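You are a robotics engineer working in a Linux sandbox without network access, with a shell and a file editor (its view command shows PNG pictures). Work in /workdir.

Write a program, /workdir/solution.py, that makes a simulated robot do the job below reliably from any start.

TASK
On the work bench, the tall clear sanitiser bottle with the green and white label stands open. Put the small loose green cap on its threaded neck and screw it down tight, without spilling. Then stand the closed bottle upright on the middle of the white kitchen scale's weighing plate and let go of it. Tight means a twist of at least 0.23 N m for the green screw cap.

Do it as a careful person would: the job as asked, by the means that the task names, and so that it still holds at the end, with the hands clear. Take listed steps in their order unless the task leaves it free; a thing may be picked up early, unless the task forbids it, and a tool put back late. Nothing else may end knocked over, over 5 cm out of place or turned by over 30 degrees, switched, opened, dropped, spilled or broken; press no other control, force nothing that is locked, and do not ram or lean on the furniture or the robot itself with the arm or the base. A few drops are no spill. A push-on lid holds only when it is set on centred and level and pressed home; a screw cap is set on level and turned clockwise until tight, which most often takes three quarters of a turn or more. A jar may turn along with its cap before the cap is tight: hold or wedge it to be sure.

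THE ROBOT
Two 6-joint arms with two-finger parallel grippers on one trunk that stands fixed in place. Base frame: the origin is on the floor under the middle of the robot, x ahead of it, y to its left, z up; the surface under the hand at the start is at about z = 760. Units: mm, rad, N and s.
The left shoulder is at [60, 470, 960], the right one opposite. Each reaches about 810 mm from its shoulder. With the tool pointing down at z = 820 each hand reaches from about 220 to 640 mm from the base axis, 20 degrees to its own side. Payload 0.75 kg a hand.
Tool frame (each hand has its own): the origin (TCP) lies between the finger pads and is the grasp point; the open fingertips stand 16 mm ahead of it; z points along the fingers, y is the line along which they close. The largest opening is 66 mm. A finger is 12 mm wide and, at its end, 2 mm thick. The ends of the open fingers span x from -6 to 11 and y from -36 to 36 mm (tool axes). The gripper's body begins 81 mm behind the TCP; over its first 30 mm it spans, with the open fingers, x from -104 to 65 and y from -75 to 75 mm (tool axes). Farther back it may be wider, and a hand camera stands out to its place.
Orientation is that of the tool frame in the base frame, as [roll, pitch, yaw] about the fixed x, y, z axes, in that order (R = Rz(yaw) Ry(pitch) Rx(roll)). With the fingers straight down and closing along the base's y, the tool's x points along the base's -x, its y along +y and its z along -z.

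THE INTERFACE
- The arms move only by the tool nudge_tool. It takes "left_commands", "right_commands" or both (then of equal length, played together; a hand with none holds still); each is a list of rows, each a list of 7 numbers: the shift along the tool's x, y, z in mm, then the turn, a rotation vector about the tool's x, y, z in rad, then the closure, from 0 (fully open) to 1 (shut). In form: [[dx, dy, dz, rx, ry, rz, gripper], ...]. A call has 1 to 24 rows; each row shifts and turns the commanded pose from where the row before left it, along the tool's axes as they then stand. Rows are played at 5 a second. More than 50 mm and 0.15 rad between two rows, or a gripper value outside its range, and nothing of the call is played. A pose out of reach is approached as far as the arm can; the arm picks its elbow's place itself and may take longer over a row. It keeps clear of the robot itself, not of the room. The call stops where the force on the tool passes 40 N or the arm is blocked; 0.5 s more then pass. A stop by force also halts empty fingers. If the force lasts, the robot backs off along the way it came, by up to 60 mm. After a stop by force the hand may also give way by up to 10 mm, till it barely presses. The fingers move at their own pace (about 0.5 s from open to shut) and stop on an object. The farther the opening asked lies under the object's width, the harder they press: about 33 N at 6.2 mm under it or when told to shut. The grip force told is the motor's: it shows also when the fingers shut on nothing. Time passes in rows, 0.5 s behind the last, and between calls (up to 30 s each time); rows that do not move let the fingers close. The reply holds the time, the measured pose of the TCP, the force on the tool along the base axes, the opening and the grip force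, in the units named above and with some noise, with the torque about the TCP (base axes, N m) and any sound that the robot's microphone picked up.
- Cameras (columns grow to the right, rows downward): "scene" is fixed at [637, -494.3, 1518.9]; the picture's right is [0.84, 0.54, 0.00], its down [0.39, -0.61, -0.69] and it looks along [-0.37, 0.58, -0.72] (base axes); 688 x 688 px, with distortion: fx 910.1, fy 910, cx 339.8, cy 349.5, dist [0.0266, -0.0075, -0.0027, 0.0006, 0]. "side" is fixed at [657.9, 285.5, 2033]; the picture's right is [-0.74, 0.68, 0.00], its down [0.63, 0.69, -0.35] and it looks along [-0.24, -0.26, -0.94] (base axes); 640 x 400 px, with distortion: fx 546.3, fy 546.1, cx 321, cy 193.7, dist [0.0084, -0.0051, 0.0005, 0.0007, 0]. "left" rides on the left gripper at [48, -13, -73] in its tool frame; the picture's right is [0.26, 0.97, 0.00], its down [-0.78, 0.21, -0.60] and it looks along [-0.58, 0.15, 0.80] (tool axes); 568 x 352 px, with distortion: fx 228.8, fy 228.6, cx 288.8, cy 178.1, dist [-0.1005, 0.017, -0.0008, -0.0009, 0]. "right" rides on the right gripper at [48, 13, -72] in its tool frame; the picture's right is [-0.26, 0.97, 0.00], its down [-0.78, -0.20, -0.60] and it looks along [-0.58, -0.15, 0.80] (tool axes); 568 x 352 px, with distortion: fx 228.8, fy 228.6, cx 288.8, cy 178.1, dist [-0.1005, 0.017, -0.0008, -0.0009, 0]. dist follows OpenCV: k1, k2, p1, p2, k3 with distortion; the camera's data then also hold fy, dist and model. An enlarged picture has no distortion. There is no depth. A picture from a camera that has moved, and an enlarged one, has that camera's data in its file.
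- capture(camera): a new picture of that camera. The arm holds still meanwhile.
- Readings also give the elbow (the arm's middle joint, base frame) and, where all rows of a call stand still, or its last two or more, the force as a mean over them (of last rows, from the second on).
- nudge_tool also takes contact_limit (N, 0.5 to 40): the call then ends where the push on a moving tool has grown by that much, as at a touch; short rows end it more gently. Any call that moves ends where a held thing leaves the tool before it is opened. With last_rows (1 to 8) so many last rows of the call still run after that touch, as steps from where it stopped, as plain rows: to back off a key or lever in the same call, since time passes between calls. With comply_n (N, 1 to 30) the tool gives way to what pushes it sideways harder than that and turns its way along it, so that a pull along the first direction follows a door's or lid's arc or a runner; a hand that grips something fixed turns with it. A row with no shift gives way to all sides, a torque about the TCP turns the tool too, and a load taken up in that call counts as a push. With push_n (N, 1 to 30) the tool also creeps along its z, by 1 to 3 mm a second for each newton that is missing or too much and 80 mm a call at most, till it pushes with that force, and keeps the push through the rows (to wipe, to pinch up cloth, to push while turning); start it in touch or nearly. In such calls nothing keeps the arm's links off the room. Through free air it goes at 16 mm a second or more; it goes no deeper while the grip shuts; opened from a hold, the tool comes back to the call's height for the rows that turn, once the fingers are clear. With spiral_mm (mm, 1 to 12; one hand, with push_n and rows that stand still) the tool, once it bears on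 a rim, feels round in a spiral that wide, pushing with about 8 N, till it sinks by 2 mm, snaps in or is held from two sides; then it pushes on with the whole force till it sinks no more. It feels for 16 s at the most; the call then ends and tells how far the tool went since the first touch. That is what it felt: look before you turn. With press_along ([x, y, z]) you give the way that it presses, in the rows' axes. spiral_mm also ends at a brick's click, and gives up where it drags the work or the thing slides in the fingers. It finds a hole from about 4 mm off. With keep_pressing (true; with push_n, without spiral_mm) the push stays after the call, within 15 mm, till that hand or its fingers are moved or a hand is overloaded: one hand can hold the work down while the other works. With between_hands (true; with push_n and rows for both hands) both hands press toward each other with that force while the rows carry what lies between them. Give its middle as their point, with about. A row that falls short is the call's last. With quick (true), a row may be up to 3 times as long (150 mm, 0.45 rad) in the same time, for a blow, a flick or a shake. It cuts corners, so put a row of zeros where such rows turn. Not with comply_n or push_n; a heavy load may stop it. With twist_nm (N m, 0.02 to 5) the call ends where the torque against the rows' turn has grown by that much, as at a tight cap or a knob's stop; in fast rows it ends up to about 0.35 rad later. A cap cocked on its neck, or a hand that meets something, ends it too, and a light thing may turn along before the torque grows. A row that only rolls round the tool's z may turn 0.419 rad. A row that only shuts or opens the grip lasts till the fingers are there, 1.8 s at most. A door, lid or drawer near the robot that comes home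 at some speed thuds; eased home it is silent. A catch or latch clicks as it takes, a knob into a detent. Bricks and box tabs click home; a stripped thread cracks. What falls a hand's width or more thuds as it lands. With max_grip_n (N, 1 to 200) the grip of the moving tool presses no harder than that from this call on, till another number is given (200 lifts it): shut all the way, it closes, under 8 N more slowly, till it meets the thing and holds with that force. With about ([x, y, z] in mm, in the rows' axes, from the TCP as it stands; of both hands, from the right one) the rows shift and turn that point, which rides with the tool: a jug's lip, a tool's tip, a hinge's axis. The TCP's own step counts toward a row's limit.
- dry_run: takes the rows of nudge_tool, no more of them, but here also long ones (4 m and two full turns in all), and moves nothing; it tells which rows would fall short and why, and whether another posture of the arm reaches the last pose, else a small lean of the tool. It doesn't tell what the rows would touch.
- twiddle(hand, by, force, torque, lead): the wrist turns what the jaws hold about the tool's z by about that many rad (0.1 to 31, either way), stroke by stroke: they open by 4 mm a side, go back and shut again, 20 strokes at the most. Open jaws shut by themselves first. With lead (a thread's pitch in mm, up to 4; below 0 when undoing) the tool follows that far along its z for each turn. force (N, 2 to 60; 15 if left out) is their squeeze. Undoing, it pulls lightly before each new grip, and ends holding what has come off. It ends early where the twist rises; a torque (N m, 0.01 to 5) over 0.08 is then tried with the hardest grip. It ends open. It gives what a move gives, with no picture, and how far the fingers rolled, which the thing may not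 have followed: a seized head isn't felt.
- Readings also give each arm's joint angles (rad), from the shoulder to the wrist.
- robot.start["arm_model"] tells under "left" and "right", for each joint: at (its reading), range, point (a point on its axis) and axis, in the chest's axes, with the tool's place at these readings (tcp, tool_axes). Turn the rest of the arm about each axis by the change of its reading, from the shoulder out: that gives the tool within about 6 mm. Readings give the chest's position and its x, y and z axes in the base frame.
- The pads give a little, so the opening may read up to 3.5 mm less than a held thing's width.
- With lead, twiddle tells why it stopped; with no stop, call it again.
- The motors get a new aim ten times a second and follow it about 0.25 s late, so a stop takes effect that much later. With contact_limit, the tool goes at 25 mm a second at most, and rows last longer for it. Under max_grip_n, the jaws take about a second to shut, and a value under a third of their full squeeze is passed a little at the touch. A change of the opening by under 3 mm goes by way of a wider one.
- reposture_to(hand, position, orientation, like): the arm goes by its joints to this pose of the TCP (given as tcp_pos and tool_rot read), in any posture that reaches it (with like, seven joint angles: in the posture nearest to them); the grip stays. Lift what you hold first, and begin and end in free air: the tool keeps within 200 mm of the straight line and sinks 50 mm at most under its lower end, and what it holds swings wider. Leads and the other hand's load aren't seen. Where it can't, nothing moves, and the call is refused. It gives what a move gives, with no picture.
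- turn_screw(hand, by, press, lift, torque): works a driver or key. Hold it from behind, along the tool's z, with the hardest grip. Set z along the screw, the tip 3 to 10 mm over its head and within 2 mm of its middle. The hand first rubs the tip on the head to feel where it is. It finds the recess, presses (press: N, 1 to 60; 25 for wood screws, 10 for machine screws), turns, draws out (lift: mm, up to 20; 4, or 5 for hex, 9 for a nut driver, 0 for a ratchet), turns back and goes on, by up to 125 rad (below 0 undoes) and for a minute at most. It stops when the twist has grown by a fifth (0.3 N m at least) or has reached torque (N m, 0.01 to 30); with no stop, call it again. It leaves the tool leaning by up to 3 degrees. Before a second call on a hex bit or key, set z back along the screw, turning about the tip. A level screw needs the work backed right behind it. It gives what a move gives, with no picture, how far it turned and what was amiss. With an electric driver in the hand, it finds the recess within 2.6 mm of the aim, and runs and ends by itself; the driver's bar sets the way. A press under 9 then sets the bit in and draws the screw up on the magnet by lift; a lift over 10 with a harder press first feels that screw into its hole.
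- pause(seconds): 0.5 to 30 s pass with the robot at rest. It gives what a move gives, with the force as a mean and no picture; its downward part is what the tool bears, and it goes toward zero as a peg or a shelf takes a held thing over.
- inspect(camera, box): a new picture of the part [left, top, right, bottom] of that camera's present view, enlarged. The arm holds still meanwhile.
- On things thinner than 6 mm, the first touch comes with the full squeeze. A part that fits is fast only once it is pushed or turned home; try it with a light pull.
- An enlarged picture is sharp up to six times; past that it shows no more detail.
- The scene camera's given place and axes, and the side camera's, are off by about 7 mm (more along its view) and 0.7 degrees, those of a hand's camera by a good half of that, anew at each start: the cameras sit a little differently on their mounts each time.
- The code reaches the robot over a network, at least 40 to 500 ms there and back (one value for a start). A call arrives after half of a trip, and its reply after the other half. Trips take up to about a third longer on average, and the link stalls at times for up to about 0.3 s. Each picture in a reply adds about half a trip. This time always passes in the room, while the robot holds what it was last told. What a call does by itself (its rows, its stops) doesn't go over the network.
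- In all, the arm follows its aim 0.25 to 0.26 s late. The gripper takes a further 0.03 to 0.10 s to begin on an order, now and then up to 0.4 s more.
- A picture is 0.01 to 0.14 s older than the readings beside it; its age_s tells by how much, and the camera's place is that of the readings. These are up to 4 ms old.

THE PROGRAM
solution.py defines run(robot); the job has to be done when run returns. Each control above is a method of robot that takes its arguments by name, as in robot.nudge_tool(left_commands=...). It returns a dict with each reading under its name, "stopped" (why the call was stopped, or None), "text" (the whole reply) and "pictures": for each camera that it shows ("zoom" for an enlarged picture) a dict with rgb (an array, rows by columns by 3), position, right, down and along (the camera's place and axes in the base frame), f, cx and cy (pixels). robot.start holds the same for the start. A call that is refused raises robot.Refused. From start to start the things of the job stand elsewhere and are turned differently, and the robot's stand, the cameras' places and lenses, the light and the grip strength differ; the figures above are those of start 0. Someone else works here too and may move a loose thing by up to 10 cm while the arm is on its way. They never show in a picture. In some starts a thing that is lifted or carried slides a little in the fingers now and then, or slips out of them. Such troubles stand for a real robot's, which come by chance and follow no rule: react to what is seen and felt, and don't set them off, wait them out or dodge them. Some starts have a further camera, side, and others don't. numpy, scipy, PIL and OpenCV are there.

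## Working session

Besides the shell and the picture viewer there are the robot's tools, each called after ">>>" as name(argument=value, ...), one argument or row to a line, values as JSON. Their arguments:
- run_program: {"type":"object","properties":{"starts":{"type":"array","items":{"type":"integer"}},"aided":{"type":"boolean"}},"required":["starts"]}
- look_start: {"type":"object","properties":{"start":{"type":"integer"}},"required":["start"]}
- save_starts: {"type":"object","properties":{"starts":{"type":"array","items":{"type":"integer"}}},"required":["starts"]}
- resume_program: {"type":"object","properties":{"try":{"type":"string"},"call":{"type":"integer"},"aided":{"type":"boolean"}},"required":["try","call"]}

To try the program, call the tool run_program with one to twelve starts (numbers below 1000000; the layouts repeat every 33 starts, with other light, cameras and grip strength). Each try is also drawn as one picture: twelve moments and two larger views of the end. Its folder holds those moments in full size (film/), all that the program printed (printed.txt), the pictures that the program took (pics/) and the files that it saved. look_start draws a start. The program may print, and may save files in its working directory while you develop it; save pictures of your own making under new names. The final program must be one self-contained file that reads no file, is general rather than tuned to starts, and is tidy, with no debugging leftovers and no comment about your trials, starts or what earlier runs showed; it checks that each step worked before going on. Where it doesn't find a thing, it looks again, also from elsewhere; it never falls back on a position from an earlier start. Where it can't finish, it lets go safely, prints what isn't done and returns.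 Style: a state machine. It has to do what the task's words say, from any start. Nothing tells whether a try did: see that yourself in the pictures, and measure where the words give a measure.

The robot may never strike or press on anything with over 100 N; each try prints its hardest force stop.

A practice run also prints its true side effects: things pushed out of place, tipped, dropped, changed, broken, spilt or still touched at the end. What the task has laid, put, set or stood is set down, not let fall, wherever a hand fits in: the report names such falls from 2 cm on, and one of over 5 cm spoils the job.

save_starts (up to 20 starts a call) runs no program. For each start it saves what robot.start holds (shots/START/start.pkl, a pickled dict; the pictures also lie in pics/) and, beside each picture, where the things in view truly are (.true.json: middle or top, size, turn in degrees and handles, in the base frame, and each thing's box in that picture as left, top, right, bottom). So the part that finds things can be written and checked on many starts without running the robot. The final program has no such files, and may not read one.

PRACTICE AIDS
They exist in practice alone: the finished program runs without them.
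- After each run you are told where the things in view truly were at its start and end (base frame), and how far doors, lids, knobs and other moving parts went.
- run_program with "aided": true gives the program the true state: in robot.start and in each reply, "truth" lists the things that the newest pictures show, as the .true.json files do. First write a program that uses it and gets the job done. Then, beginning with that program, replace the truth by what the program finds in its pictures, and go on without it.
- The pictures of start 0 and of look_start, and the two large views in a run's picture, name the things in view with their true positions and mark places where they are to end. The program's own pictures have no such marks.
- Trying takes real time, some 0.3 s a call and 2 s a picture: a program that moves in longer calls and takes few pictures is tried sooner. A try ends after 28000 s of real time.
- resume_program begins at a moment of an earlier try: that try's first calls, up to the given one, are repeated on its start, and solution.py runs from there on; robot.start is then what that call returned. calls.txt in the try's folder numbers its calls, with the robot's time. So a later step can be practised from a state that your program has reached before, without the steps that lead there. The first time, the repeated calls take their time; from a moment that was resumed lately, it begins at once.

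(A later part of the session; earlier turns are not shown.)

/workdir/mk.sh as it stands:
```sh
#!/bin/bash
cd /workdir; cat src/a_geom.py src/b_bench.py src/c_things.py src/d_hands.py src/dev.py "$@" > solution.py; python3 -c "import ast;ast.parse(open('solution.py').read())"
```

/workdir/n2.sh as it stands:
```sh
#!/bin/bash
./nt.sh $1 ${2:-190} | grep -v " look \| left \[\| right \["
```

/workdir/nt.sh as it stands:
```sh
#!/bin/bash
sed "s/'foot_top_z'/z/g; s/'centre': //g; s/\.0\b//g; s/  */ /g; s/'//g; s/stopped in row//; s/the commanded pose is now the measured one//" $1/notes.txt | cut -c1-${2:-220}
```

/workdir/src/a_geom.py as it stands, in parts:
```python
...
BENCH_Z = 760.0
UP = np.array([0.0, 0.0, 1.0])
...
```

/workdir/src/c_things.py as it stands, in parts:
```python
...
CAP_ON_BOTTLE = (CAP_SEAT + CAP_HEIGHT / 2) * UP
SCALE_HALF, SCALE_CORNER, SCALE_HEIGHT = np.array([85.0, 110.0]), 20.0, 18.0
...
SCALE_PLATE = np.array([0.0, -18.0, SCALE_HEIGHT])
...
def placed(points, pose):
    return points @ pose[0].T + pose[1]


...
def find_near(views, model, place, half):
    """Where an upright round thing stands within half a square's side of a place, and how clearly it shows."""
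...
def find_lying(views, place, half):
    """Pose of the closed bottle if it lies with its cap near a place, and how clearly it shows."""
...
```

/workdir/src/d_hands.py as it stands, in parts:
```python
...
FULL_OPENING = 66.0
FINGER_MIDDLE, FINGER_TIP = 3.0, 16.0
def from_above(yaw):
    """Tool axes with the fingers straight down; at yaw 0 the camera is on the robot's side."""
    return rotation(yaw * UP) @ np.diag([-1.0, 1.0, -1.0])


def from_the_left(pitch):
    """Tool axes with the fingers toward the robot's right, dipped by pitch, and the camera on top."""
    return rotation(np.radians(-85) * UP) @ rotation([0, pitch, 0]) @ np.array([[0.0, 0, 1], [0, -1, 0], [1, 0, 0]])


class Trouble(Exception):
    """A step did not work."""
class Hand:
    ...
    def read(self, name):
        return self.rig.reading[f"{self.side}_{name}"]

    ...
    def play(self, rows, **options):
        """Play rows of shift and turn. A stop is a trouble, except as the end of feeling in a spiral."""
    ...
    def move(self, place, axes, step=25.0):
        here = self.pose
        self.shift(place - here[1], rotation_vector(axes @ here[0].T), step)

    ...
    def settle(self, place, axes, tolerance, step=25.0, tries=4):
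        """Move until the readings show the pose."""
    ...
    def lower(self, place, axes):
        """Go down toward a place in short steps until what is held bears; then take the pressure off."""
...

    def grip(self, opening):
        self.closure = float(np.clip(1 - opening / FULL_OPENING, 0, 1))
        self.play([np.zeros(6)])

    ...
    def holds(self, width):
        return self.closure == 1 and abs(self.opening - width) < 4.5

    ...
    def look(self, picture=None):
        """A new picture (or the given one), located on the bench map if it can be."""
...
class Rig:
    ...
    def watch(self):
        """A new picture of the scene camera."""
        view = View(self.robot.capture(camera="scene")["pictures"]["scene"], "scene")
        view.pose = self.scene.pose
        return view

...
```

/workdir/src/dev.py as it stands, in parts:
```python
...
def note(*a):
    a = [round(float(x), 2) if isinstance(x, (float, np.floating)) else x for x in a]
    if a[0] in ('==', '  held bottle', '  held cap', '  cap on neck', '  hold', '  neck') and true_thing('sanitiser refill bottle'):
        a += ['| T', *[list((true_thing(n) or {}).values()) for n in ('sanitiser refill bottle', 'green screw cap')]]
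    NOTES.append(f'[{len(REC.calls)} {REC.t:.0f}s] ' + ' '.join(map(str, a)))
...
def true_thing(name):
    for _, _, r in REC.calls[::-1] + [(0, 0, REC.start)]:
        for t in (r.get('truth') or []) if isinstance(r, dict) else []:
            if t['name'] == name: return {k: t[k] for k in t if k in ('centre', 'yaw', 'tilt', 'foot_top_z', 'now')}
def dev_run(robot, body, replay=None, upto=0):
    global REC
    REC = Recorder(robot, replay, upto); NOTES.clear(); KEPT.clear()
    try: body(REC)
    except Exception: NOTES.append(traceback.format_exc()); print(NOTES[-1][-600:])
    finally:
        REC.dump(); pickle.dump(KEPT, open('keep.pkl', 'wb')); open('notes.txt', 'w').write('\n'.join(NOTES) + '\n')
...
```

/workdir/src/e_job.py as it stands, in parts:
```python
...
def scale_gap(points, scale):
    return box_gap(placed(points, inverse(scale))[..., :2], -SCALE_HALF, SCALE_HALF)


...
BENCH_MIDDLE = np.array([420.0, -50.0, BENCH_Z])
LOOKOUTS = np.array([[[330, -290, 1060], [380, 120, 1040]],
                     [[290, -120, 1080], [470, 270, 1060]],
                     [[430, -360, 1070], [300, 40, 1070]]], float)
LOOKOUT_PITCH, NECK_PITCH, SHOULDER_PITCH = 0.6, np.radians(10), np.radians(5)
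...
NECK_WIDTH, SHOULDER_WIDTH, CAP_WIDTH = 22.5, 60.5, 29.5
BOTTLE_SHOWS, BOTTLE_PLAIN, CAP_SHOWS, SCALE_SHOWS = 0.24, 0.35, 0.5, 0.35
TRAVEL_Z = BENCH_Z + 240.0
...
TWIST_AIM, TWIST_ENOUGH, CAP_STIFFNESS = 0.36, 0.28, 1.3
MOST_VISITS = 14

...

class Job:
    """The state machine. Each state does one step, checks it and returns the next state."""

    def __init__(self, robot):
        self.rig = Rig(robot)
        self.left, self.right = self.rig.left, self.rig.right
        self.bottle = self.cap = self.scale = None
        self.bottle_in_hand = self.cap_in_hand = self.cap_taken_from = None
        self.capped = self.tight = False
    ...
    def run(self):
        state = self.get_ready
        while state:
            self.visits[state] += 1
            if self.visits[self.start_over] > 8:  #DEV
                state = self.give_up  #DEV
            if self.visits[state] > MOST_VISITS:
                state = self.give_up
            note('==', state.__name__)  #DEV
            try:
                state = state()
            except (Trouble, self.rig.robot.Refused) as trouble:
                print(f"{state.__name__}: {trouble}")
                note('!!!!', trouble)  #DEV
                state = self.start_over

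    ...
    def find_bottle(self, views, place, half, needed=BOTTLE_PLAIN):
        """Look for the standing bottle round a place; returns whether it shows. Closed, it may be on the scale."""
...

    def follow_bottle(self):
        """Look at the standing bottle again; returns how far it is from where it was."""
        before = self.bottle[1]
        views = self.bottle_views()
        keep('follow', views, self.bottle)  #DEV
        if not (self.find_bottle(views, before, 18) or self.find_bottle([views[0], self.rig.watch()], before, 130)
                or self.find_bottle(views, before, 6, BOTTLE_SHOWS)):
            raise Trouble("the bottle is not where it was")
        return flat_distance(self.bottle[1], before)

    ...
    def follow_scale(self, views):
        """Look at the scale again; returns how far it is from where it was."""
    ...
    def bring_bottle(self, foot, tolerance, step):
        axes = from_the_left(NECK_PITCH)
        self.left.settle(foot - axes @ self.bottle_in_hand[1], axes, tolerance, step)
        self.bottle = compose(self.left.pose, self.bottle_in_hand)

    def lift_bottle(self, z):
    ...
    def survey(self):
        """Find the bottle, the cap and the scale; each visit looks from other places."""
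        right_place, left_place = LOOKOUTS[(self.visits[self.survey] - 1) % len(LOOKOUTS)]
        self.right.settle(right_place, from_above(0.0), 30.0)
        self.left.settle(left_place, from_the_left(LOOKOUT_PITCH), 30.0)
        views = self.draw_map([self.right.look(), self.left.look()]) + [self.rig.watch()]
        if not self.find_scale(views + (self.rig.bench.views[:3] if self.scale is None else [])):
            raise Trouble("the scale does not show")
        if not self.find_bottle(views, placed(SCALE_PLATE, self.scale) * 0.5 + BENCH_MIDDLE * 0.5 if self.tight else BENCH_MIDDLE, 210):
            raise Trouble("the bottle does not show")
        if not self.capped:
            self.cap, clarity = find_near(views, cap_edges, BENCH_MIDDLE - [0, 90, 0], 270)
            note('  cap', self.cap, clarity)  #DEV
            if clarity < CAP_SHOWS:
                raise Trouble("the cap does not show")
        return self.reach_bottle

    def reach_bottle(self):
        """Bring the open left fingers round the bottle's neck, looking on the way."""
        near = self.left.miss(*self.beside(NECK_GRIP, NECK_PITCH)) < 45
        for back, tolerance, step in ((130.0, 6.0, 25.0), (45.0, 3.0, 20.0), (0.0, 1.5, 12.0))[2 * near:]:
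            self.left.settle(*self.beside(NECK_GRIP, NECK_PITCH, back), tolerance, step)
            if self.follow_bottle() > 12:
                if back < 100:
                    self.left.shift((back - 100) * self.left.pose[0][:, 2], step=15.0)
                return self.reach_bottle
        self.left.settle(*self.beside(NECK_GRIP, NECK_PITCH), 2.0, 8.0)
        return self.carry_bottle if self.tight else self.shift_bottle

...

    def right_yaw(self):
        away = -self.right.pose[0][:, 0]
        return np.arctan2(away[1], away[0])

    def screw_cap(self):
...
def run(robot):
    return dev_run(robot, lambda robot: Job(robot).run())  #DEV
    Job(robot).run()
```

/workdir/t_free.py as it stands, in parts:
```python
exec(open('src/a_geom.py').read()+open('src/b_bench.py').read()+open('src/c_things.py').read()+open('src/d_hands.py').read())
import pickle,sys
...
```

```bash
cd /workdir && python3 - <<'E'
p='src/e_job.py'; s=open(p).read()
old=s[s.index("        if not self.find_bottle(views, placed(SCALE_PLATE, self.scale) * 0.5"):s.index("    def reach_bottle(self):")]
new='''        middle = (BENCH_MIDDLE + self.scale[1]) / 2 if self.tight else BENCH_MIDDLE
        if self.tight and self.find_toppled(views, BENCH_MIDDLE, 270):
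            return self.raise_bottle
        if not self.find_bottle(views, middle, 210):
            raise Trouble("the bottle does not show")
        if not self.capped:
            self.cap, clarity = find_near(views, cap_edges, BENCH_MIDDLE - [0, 90, 0], 270)
            note('  cap', self.cap, clarity)  #DEV
            if clarity < CAP_SHOWS:
                raise Trouble("the cap does not show")
        return self.reach_bottle

    def raise_bottle(self):
        """Take the toppled bottle by its cap and lift, so that it swings upright between the pads."""
        def over_cap(lift):
            axes = from_above((azimuth(-self.bottle[0][:, 2]) + 1.3) % np.pi - 1.3)
            return placed(CAP_ON_BOTTLE, self.bottle) + (lift + 7) * UP - axes @ [FINGER_MIDDLE - 1, 0, 0], axes

        self.left.move(LOOKOUTS[1, 1], from_the_left(LOOKOUT_PITCH))
        for lift, tolerance, step in ((200.0, 12.0, 25.0), (100.0, 5.0, 25.0), (35.0, 2.5, 20.0)):
            self.right.settle(*over_cap(lift), tolerance, step)
            if not self.find_toppled([self.right.look(), self.rig.watch()], over_cap(0.0)[0], 30):
                raise Trouble("the toppled bottle is not where it was")
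        place, axes = over_cap(0.0)
        self.right.settle(place, axes, 2.0, 8.0)
        self.right.grip(0)
        note('  gripped', self.right.opening, '==', true_thing('green screw cap'), self.right.pose[1])  #DEV
        if not self.right.holds(CAP_WIDTH):
            raise Trouble("the fingers missed the toppled bottle")
        place = np.r_[(place - 50 * self.bottle[0][:, 2])[:2], BENCH_Z + CAP_ON_BOTTLE[2] + 7]
        self.right.settle(place + 12 * UP, axes, 5.0, 10.0)
        note('==', 'hangs')  #DEV
        self.right.lower(place, axes)
        note('==', 'stands')  #DEV
        self.right.grip(FULL_OPENING)
        return self.start_over

'''
s=s.replace(old,new)
s=s.replace('''    def follow_bottle(self):''','''    def find_toppled(self, views, place, half):
        """Look for the closed bottle on its side, with its cap round a place; returns whether it shows."""
        pose, clarity = find_lying(views, place, half)
        note('  lying', placed(CAP_ON_BOTTLE, pose), placed(88 * UP, pose), clarity, true_thing('green screw cap'))  #DEV
        if clarity > TOPPLED_SHOWS:
            self.bottle = pose
        return clarity > TOPPLED_SHOWS

    def follow_bottle(self):''')
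s=s.replace("BOTTLE_SHOWS, BOTTLE_PLAIN, CAP_SHOWS, SCALE_SHOWS = 0.24, 0.35, 0.5, 0.35","BOTTLE_SHOWS, BOTTLE_PLAIN, TOPPLED_SHOWS, CAP_SHOWS, SCALE_SHOWS = 0.24, 0.35, 0.4, 0.5, 0.35")
s=s.replace('''    def right_yaw(self):
        away = -self.right.pose[0][:, 0]
        return np.arctan2(away[1], away[0])
''','''    def right_yaw(self):
        return azimuth(-self.right.pose[0][:, 0])
''')
s=s.replace('''class Job:''','''def azimuth(way):
    return np.arctan2(way[1], way[0])


class Job:''')
s=s.replace("    return dev_run(robot, lambda robot: Job(robot).run())  #DEV\n","    return dev_run(robot, lambda robot: sabotage(Job(robot)).run(), *REPLAY)  #DEV\n")
open(p,'w').write(s)
open('src/dev.py','a').write('''REPLAY = ()
def sabotage(job): return job
''')
E
cat > src/x_resume.py <<'E'
REPLAY = ('/workdir/runs/015_start98/rec.pkl', 168)
E
./mk.sh src/e_job.py src/x_resume.py
```

```text
(no output)
```

>>> resume_program(
  try="015_start98",
  call=168,
  aided=true,
)

```text
start 98: the program ran to its end; ended at 308 s after 95 calls; force stops 0; side effects: none; picture: runs/016_start98/film.png
truly, at the start (base frame, mm): sanitiser refill bottle middle [352.0, -38.0, 848.0], turned -107.0 degrees; kitchen scale pan top [470.0, 112.0, 778.0], turned -180.0 degrees; green screw cap middle [430.0, -190.0, 768.0], turned -180.0 degrees; kitchen scale middle [470.0, 130.0, 769.0], turned -180.0 degrees; kitchen scale tare button middle [415.0, 216.0, 779.0], slid to -0.0 (shut 0.0, open 2.0); pink spray button middle [570.0, -130.0, 871.0], slid to -0.0 (shut 0.0, open 5.0); clear spray cover middle [570.0, -130.0, 867.0], turned -170.0 degrees; small orange pump middle [575.0, -215.0, 871.0], slid to -0.0 (shut 0.0, open 6.0); pink spray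 top middle [570.0, -130.0, 813.0], turned -170.0 degrees; orange pump top middle [570.0, -215.0, 812.0], turned 4.0 degrees; white spray button middle [570.0, -300.0, 871.0], slid to -0.0 (shut 0.0, open 5.0); clear spray cover middle [570.0, -300.0, 867.0], turned 165.0 degrees; small pink-topped spray bottle middle [570.0, -130.0, 805.0], turned -170.0 degrees; white spray top middle [570.0, -300.0, 813.0], turned 165.0 degrees; small orange-topped lotion bottle middle [570.0, -215.0, 805.0], turned 4.0 degrees; small white-topped spray bottle middle [570.0, -300.0, 805.0], turned 165.0 degrees
truly, at the end (base frame, mm): sanitiser refill bottle middle [472.0, 110.0, 866.0], turned -61.0 degrees; kitchen scale pan top [470.0, 112.0, 778.0], turned 180.0 degrees; green screw cap middle [472.0, 110.0, 948.0], turned -57.0 degrees; kitchen scale tare button middle [415.0, 216.0, 779.0], slid to -0.0 (shut 0.0, open 2.0); kitchen scale middle [470.0, 130.0, 769.0], turned 180.0 degrees; large white pump head middle [581.0, -440.0, 992.0], slid to -0.0 (shut 0.0, open 14.0); white spray button middle [570.0, -300.0, 871.0], slid to -0.0 (shut 0.0, open 5.0); clear spray cover middle [570.0, -300.0, 867.0], turned 165.0 degrees; small orange pump middle [575.0, -215.0, 871.0], slid to -0.0 (shut 0.0, open 6.0); white spray top middle [570.0, -300.0, 813.0], turned 165.0 degrees; large white pump top middle [585.0, -445.0, 869.0], turned -146.0 degrees; orange pump top middle [570.0, -215.0, 812.0], turned 4.0 degrees; pink spray button middle [570.0, -130.0, 871.0], slid to -0.0 (shut 0.0, open 5.0); clear spray cover middle [570.0, -130.0, 867.0], turned -170.0 degrees; small white-topped spray bottle middle [570.0, -300.0, 805.0], turned 165.0 degrees; pink spray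 top middle [570.0, -130.0, 813.0], turned -170.0 degrees
truly, parts that move: kitchen scale tare button slides from 0 (shut) to 2 (open) mm: -0 at the start, -0 to -0 on the way, -0 at the end; pink spray button slides from 0 (shut) to 5 (open) mm: -0 at the start, -0 to -0 on the way, -0 at the end; small orange pump slides from 0 (shut) to 6 (open) mm: -0 at the start, -0 to -0 on the way, -0 at the end; white spray button slides from 0 (shut) to 5 (open) mm: -0 at the start, -0 to -0 on the way, -0 at the end; large white pump head slides from 0 (shut) to 14 (open) mm: -0 at the start, -0 to -0 on the way, -0 at the end; blue spray button slides from 0 (shut) to 5 (open) mm: -0 at the start, -0 to -0 on the way, -0 at the end
carry_bottle: stopped in row 13 (left hand): the held thing left the tool; the commanded pose is now the measured one
carry_bottle: stopped in row 10 (left hand): the held thing left the tool; the commanded pose is now the measured one
Done: the closed bottle stands 3 mm from the middle of the weighing plate.
```

```bash
cd /workdir && ./n2.sh runs/016_start98 190 | sed -n '/^\[173 /,$p' | grep -v "scale" | head -50
```

```text
[173 195s] lying [ 318.9 -172.7 794. ] [340.3 -93.3 793.6] 0.67 {[320, -174, 794], yaw: -16, tilt: 90, z: [773, 815]}
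[173 195s] == raise_bottle | T [[342, -95, 794], -16, 90, [747, 841]] [[320, -174, 794], -16, 90, [773, 815]]
[177 203s] lying [ 319.3 -172.2 793.7] [340.2 -92.7 793.2] 0.56 {[320, -174, 794], yaw: -16, tilt: 90, z: [773, 815]}
[180 206s] lying [ 319.1 -172.3 793.8] [340.1 -92.8 793.4] 0.55 {[320, -174, 794], yaw: -16, tilt: 90, z: [773, 815]}
[183 210s] lying [ 319.1 -172.3 794.2] [340.1 -92.8 793.7] 0.53 {[320, -174, 794], yaw: -16, tilt: 90, z: [773, 815]}
[185 216s] gripped 28.4 == {[320, -174, 794], yaw: -16, tilt: 90, z: [773, 815]} [ 318.9 -169.3 799.7]
[187 221s] == hangs | T [[338, -87, 868], -58, 25, [768, 967]] [[334, -122, 942], -55, 26, [925, 958]]
[188 222s] down [-2.1 0.4 7.9]
[189 223s] down [-0.7 -0.7 5.2]
[190 224s] down [ 0. -0.5 4.9]
[191 224s] down [ 0.4 -0.5 4. ]
[192 225s] down [0.1 0.7 0.9]
[193 226s] down [ 0.9 1. -3.4]
[194 227s] down [ 0.5 -0.3 -5.1]
[195 229s] down [ 1.2 0.4 -5. ]
[196 230s] == stands | T [[338, -88, 852], -60, 25, [752, 951]] [[335, -123, 926], -56, 25, [909, 942]]
[197 231s] == start_over | T [[342, -49, 848], -63, 0, [760, 936]] [[342, -49, 930], -59, 0, [922, 938]]
[200 234s] == survey | T [[342, -49, 848], -63, 0, [760, 936]] [[342, -49, 930], -59, 0, [922, 938]]
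[205 241s] lying [278.9 49.8 821. ] [323. -19.5 818.1] 0.33 {[342, -49, 930], yaw: -59, tilt: 0, z: [922, 938]}
[205 241s] bottle [339.9 -47.4 760. ] 0.77 210
[205 241s] == reach_bottle | T [[342, -49, 848], -63, 0, [760, 936]] [[342, -49, 930], -59, 0, [922, 938]]
[209 248s] bottle [340.3 -47.5 760. ] 0.94 18
[213 251s] bottle [340.3 -47.5 760. ] 0.93 18
[216 254s] bottle [340.3 -47.4 760. ] 0.94 18
[216 254s] == carry_bottle | T [[342, -49, 848], -63, 0, [760, 936]] [[342, -49, 930], -59, 0, [922, 938]]
[218 256s] gripped 27.7 21.3
[221 259s] held bottle [341.2 -48.1 798.2] 0.5 was [341.4 -48.7 797.6] 27.7 | T [[344, -51, 885], -62, 0, [797, 973]] [[344, -51, 967], -59, 0, [959, 975]]
[222 263s] STOP nudge_tool  10 (left hand): the held thing left the tool; 
[222 263s] !!!!  10 (left hand): the held thing left the tool; 
[222 263s] == start_over | T [[377, -18, 848], -59, 0, [760, 936]] [[377, -18, 930], -55, 0, [922, 938]]
[226 268s] == survey | T [[377, -18, 848], -59, 0, [760, 936]] [[377, -18, 930], -55, 0, [922, 938]]
[231 272s] lying [309.3 102.4 800.6] [349.2 30.7 797.7] 0.36 {[377, -18, 930], yaw: -55, tilt: 0, z: [922, 938]}
[231 272s] bottle [374.7 -15.9 760. ] 0.8 210
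[231 272s] == reach_bottle | T [[377, -18, 848], -59, 0, [760, 936]] [[377, -18, 930], -55, 0, [922, 938]]
[235 279s] bottle [375.3 -16.1 760. ] 0.94 18
[239 282s] bottle [375.4 -16.3 760. ] 0.93 18
[242 285s] bottle [375.4 -16.2 760. ] 0.95 18
[242 285s] == carry_bottle | T [[377, -18, 848], -59, 0, [760, 936]] [[377, -18, 930], -55, 0, [922, 938]]
[244 288s] gripped 27.9 21
[247 290s] held bottle [375.4 -15.8 795.8] 0.46 was [376.6 -15.9 793.8] 27.8 | T [[378, -19, 882], -59, 0, [794, 971]] [[378, -19, 964], -55, 0, [956, 972]]
[250 295s] held bottle [468.9 116.3 794.3] 0.48 was [468.3 113.7 796. ] 27.7 | T [[471, 112, 881], -60, 1, [793, 970]] [[471, 113, 963], -56, 1, [955, 971]]
[254 299s] down [1.6 0.3 0.5]
[255 300s] down [ 1.1 -0.4 0.7]
[257 303s] open [ 0.6 -0.3 0.1]
[257 303s] == check_place | T [[472, 110, 866], -61, 0, [778, 954]] [[472, 110, 948], -57, 0, [940, 956]]
[263 306s] bottle [470. 112.6 778. ] 0.96 18
[263 306s] off 2.96
```

View /workdir/runs/016_start98/film.png

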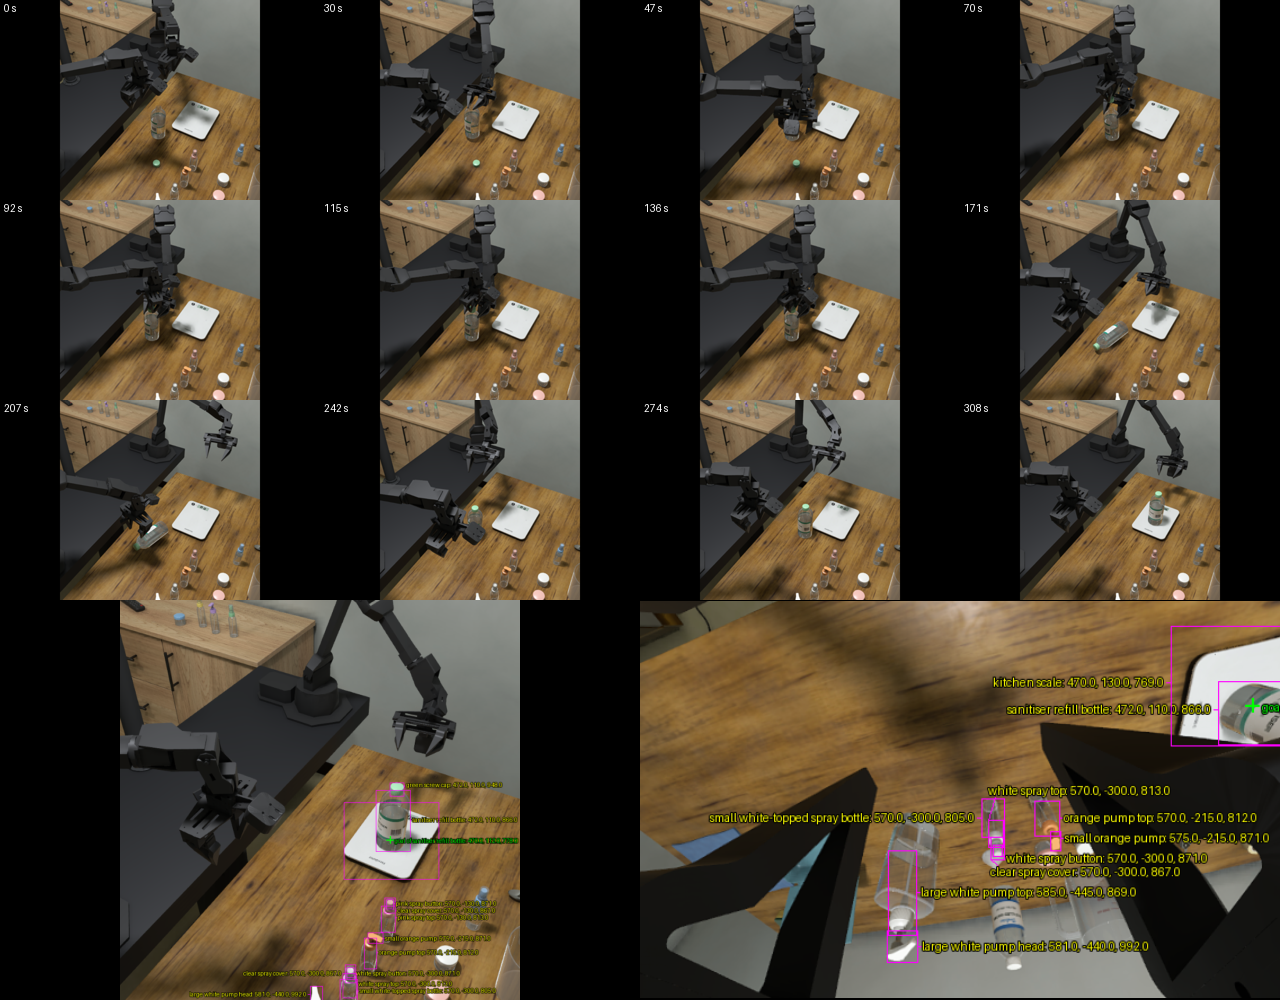

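```bash
cd /workdir && python3 - <<'E'
p='src/d_hands.py'; s=open(p).read()
s=s.replace('''    def grip(self, opening):
        self.closure = float(np.clip(1 - opening / FULL_OPENING, 0, 1))
        self.play([np.zeros(6)])''','''    def grip(self, opening, **options):
        self.closure = float(np.clip(1 - opening / FULL_OPENING, 0, 1))
        self.play([np.zeros(6)], **options)''')
open(p,'w').write(s)
p='src/e_job.py'; s=open(p).read()
s=s.replace('''        self.right.grip(0)
        note('  gripped', self.right.opening, '==',''','''        self.right.grip(0, max_grip_n=PIVOT_SQUEEZE)
        note('  gripped', self.right.opening, self.right.read('gripper_force'), '==',''')
s=s.replace("MOST_VISITS = 14","PIVOT_SQUEEZE = 10.0\nMOST_VISITS = 14")
s=s.replace('''            if self.visits[self.start_over] > 8:  #DEV''','''            if self.visits[self.start_over] > 11:  #DEV''')
open(p,'w').write(s)
E
cat > src/x_drop.py <<'E'
import os
DROPS = [-8.0, 12.0, 24.0]
def sabotage(job):
    """Drop the closed bottle on purpose with its middle that far outside the scale's edge."""
    carry = job.carry_bottle
    todo = list(DROPS)
    def carry_bottle():
        if not todo: return carry()
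        gap = todo.pop(0)
        job.follow_scale([job.rig.watch()])
        job.lift_bottle(BENCH_Z + SCALE_HEIGHT + 17)
        aim = placed(SCALE_PLATE + 17 * UP, job.scale)
        start = job.bottle[1]
        if scale_gap(start, job.scale) < gap + 10:
            start = np.r_[335, -65, aim[2]]
            job.bring_bottle(start, 4.0, 15.0)
        way = np.linspace(start, aim, 300)
        spot = way[np.argmin(np.abs(scale_gap(way, job.scale) - gap))]
        job.bring_bottle(np.r_[spot[:2], aim[2]], 3.0, 15.0)
        note('==', 'DROP', gap, spot)
        job.left.grip(40.0)
        job.rig.robot.pause(seconds=2)
        raise Trouble('dropped on purpose')
    job.carry_bottle = carry_bottle
    return job
E
for r in 84 88 94; do grep -n "== carry_bottle" runs/015_start$r/notes.txt | cut -c1-60; done
echo "REPLAY = ('/workdir/runs/015_start84/rec.pkl', 145)" > src/x_resume.py
```

```text
136:[145 143s] == carry_bottle | T [[340.0, -74.0, 848.0], -
148:[158 166s] == carry_bottle | T [[309.0, -56.0, 848.0], -
143:[154 153s] == carry_bottle | T [[331.0, -65.0, 848.0], -
```

```bash
cd /workdir && ls && ls src runs | head -150 && cat mk.sh && wc -l src/*.py
```

```text
cal005.pkl
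fing.pkl
kin.py
lib.py
mk.sh
n2.sh
nt.sh
o1.txt
o2.txt
ortho0.py
pics
pnp0.py
runs
scalesets.pkl
shots
showlog.py
showrec.py
solution.py
src
start0
t_cal.py
t_carve.py
t_closed.py
t_col.py
t_find.py
t_fing.py
t_fing2.py
t_fit.py
t_fit2.py
t_free.py
t_fric.py
t_fric2.py
t_fric3.py
t_jumps.py
t_lying.py
t_ortho.py
t_prof.py
t_reach.py
t_reg.py
t_rel.py
t_replay.py
t_replay2.py
t_scale.py
t_scale2.py
t_shake.py
t_slips.py
t_twist.py
t_z.py
tools_truth.py
v
runs:
003_start0
004_start0
005_start11
005_start14
005_start17
005_start2
005_start21
005_start25
005_start36
005_start4
006_start0
006_start30
007_start0
007_start30
007_start5
007_start9
008_start0
009_start0
010_start0
011_start0
011_start7
012_start0
012_start7
013_start40
013_start41
013_start43
013_start45
013_start49
013_start53
013_start56
013_start57
013_start60
013_start63
014_start67
014_start68
014_start69
014_start70
014_start71
014_start72
014_start75
014_start77
014_start79
014_start80
014_start81
014_start83
015_start108
015_start66
015_start84
015_start85
015_start87
015_start88
015_start91
015_start92
015_start94
015_start95
015_start97
015_start98
016_start98

src:
a_geom.py
b_bench.py
c_things.py
d_hands.py
dev.py
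e1.py
e2.py
e3.py
e4.py
e5.py
e6.py
e_job.py
exp_lib.py
x_drop.py
x_resume.py
#!/bin/bash
cd /workdir; cat src/a_geom.py src/b_bench.py src/c_things.py src/d_hands.py src/dev.py "$@" > solution.py; python3 -c "import ast;ast.parse(open('solution.py').read())"
   95 src/a_geom.py
  219 src/b_bench.py
  277 src/c_things.py
  224 src/d_hands.py
   53 src/dev.py
   29 src/e1.py
   26 src/e2.py
   56 src/e3.py
   27 src/e4.py
   83 src/e5.py
   89 src/e6.py
  553 src/e_job.py
   44 src/exp_lib.py
   25 src/x_drop.py
    1 src/x_resume.py
 1801 total
```

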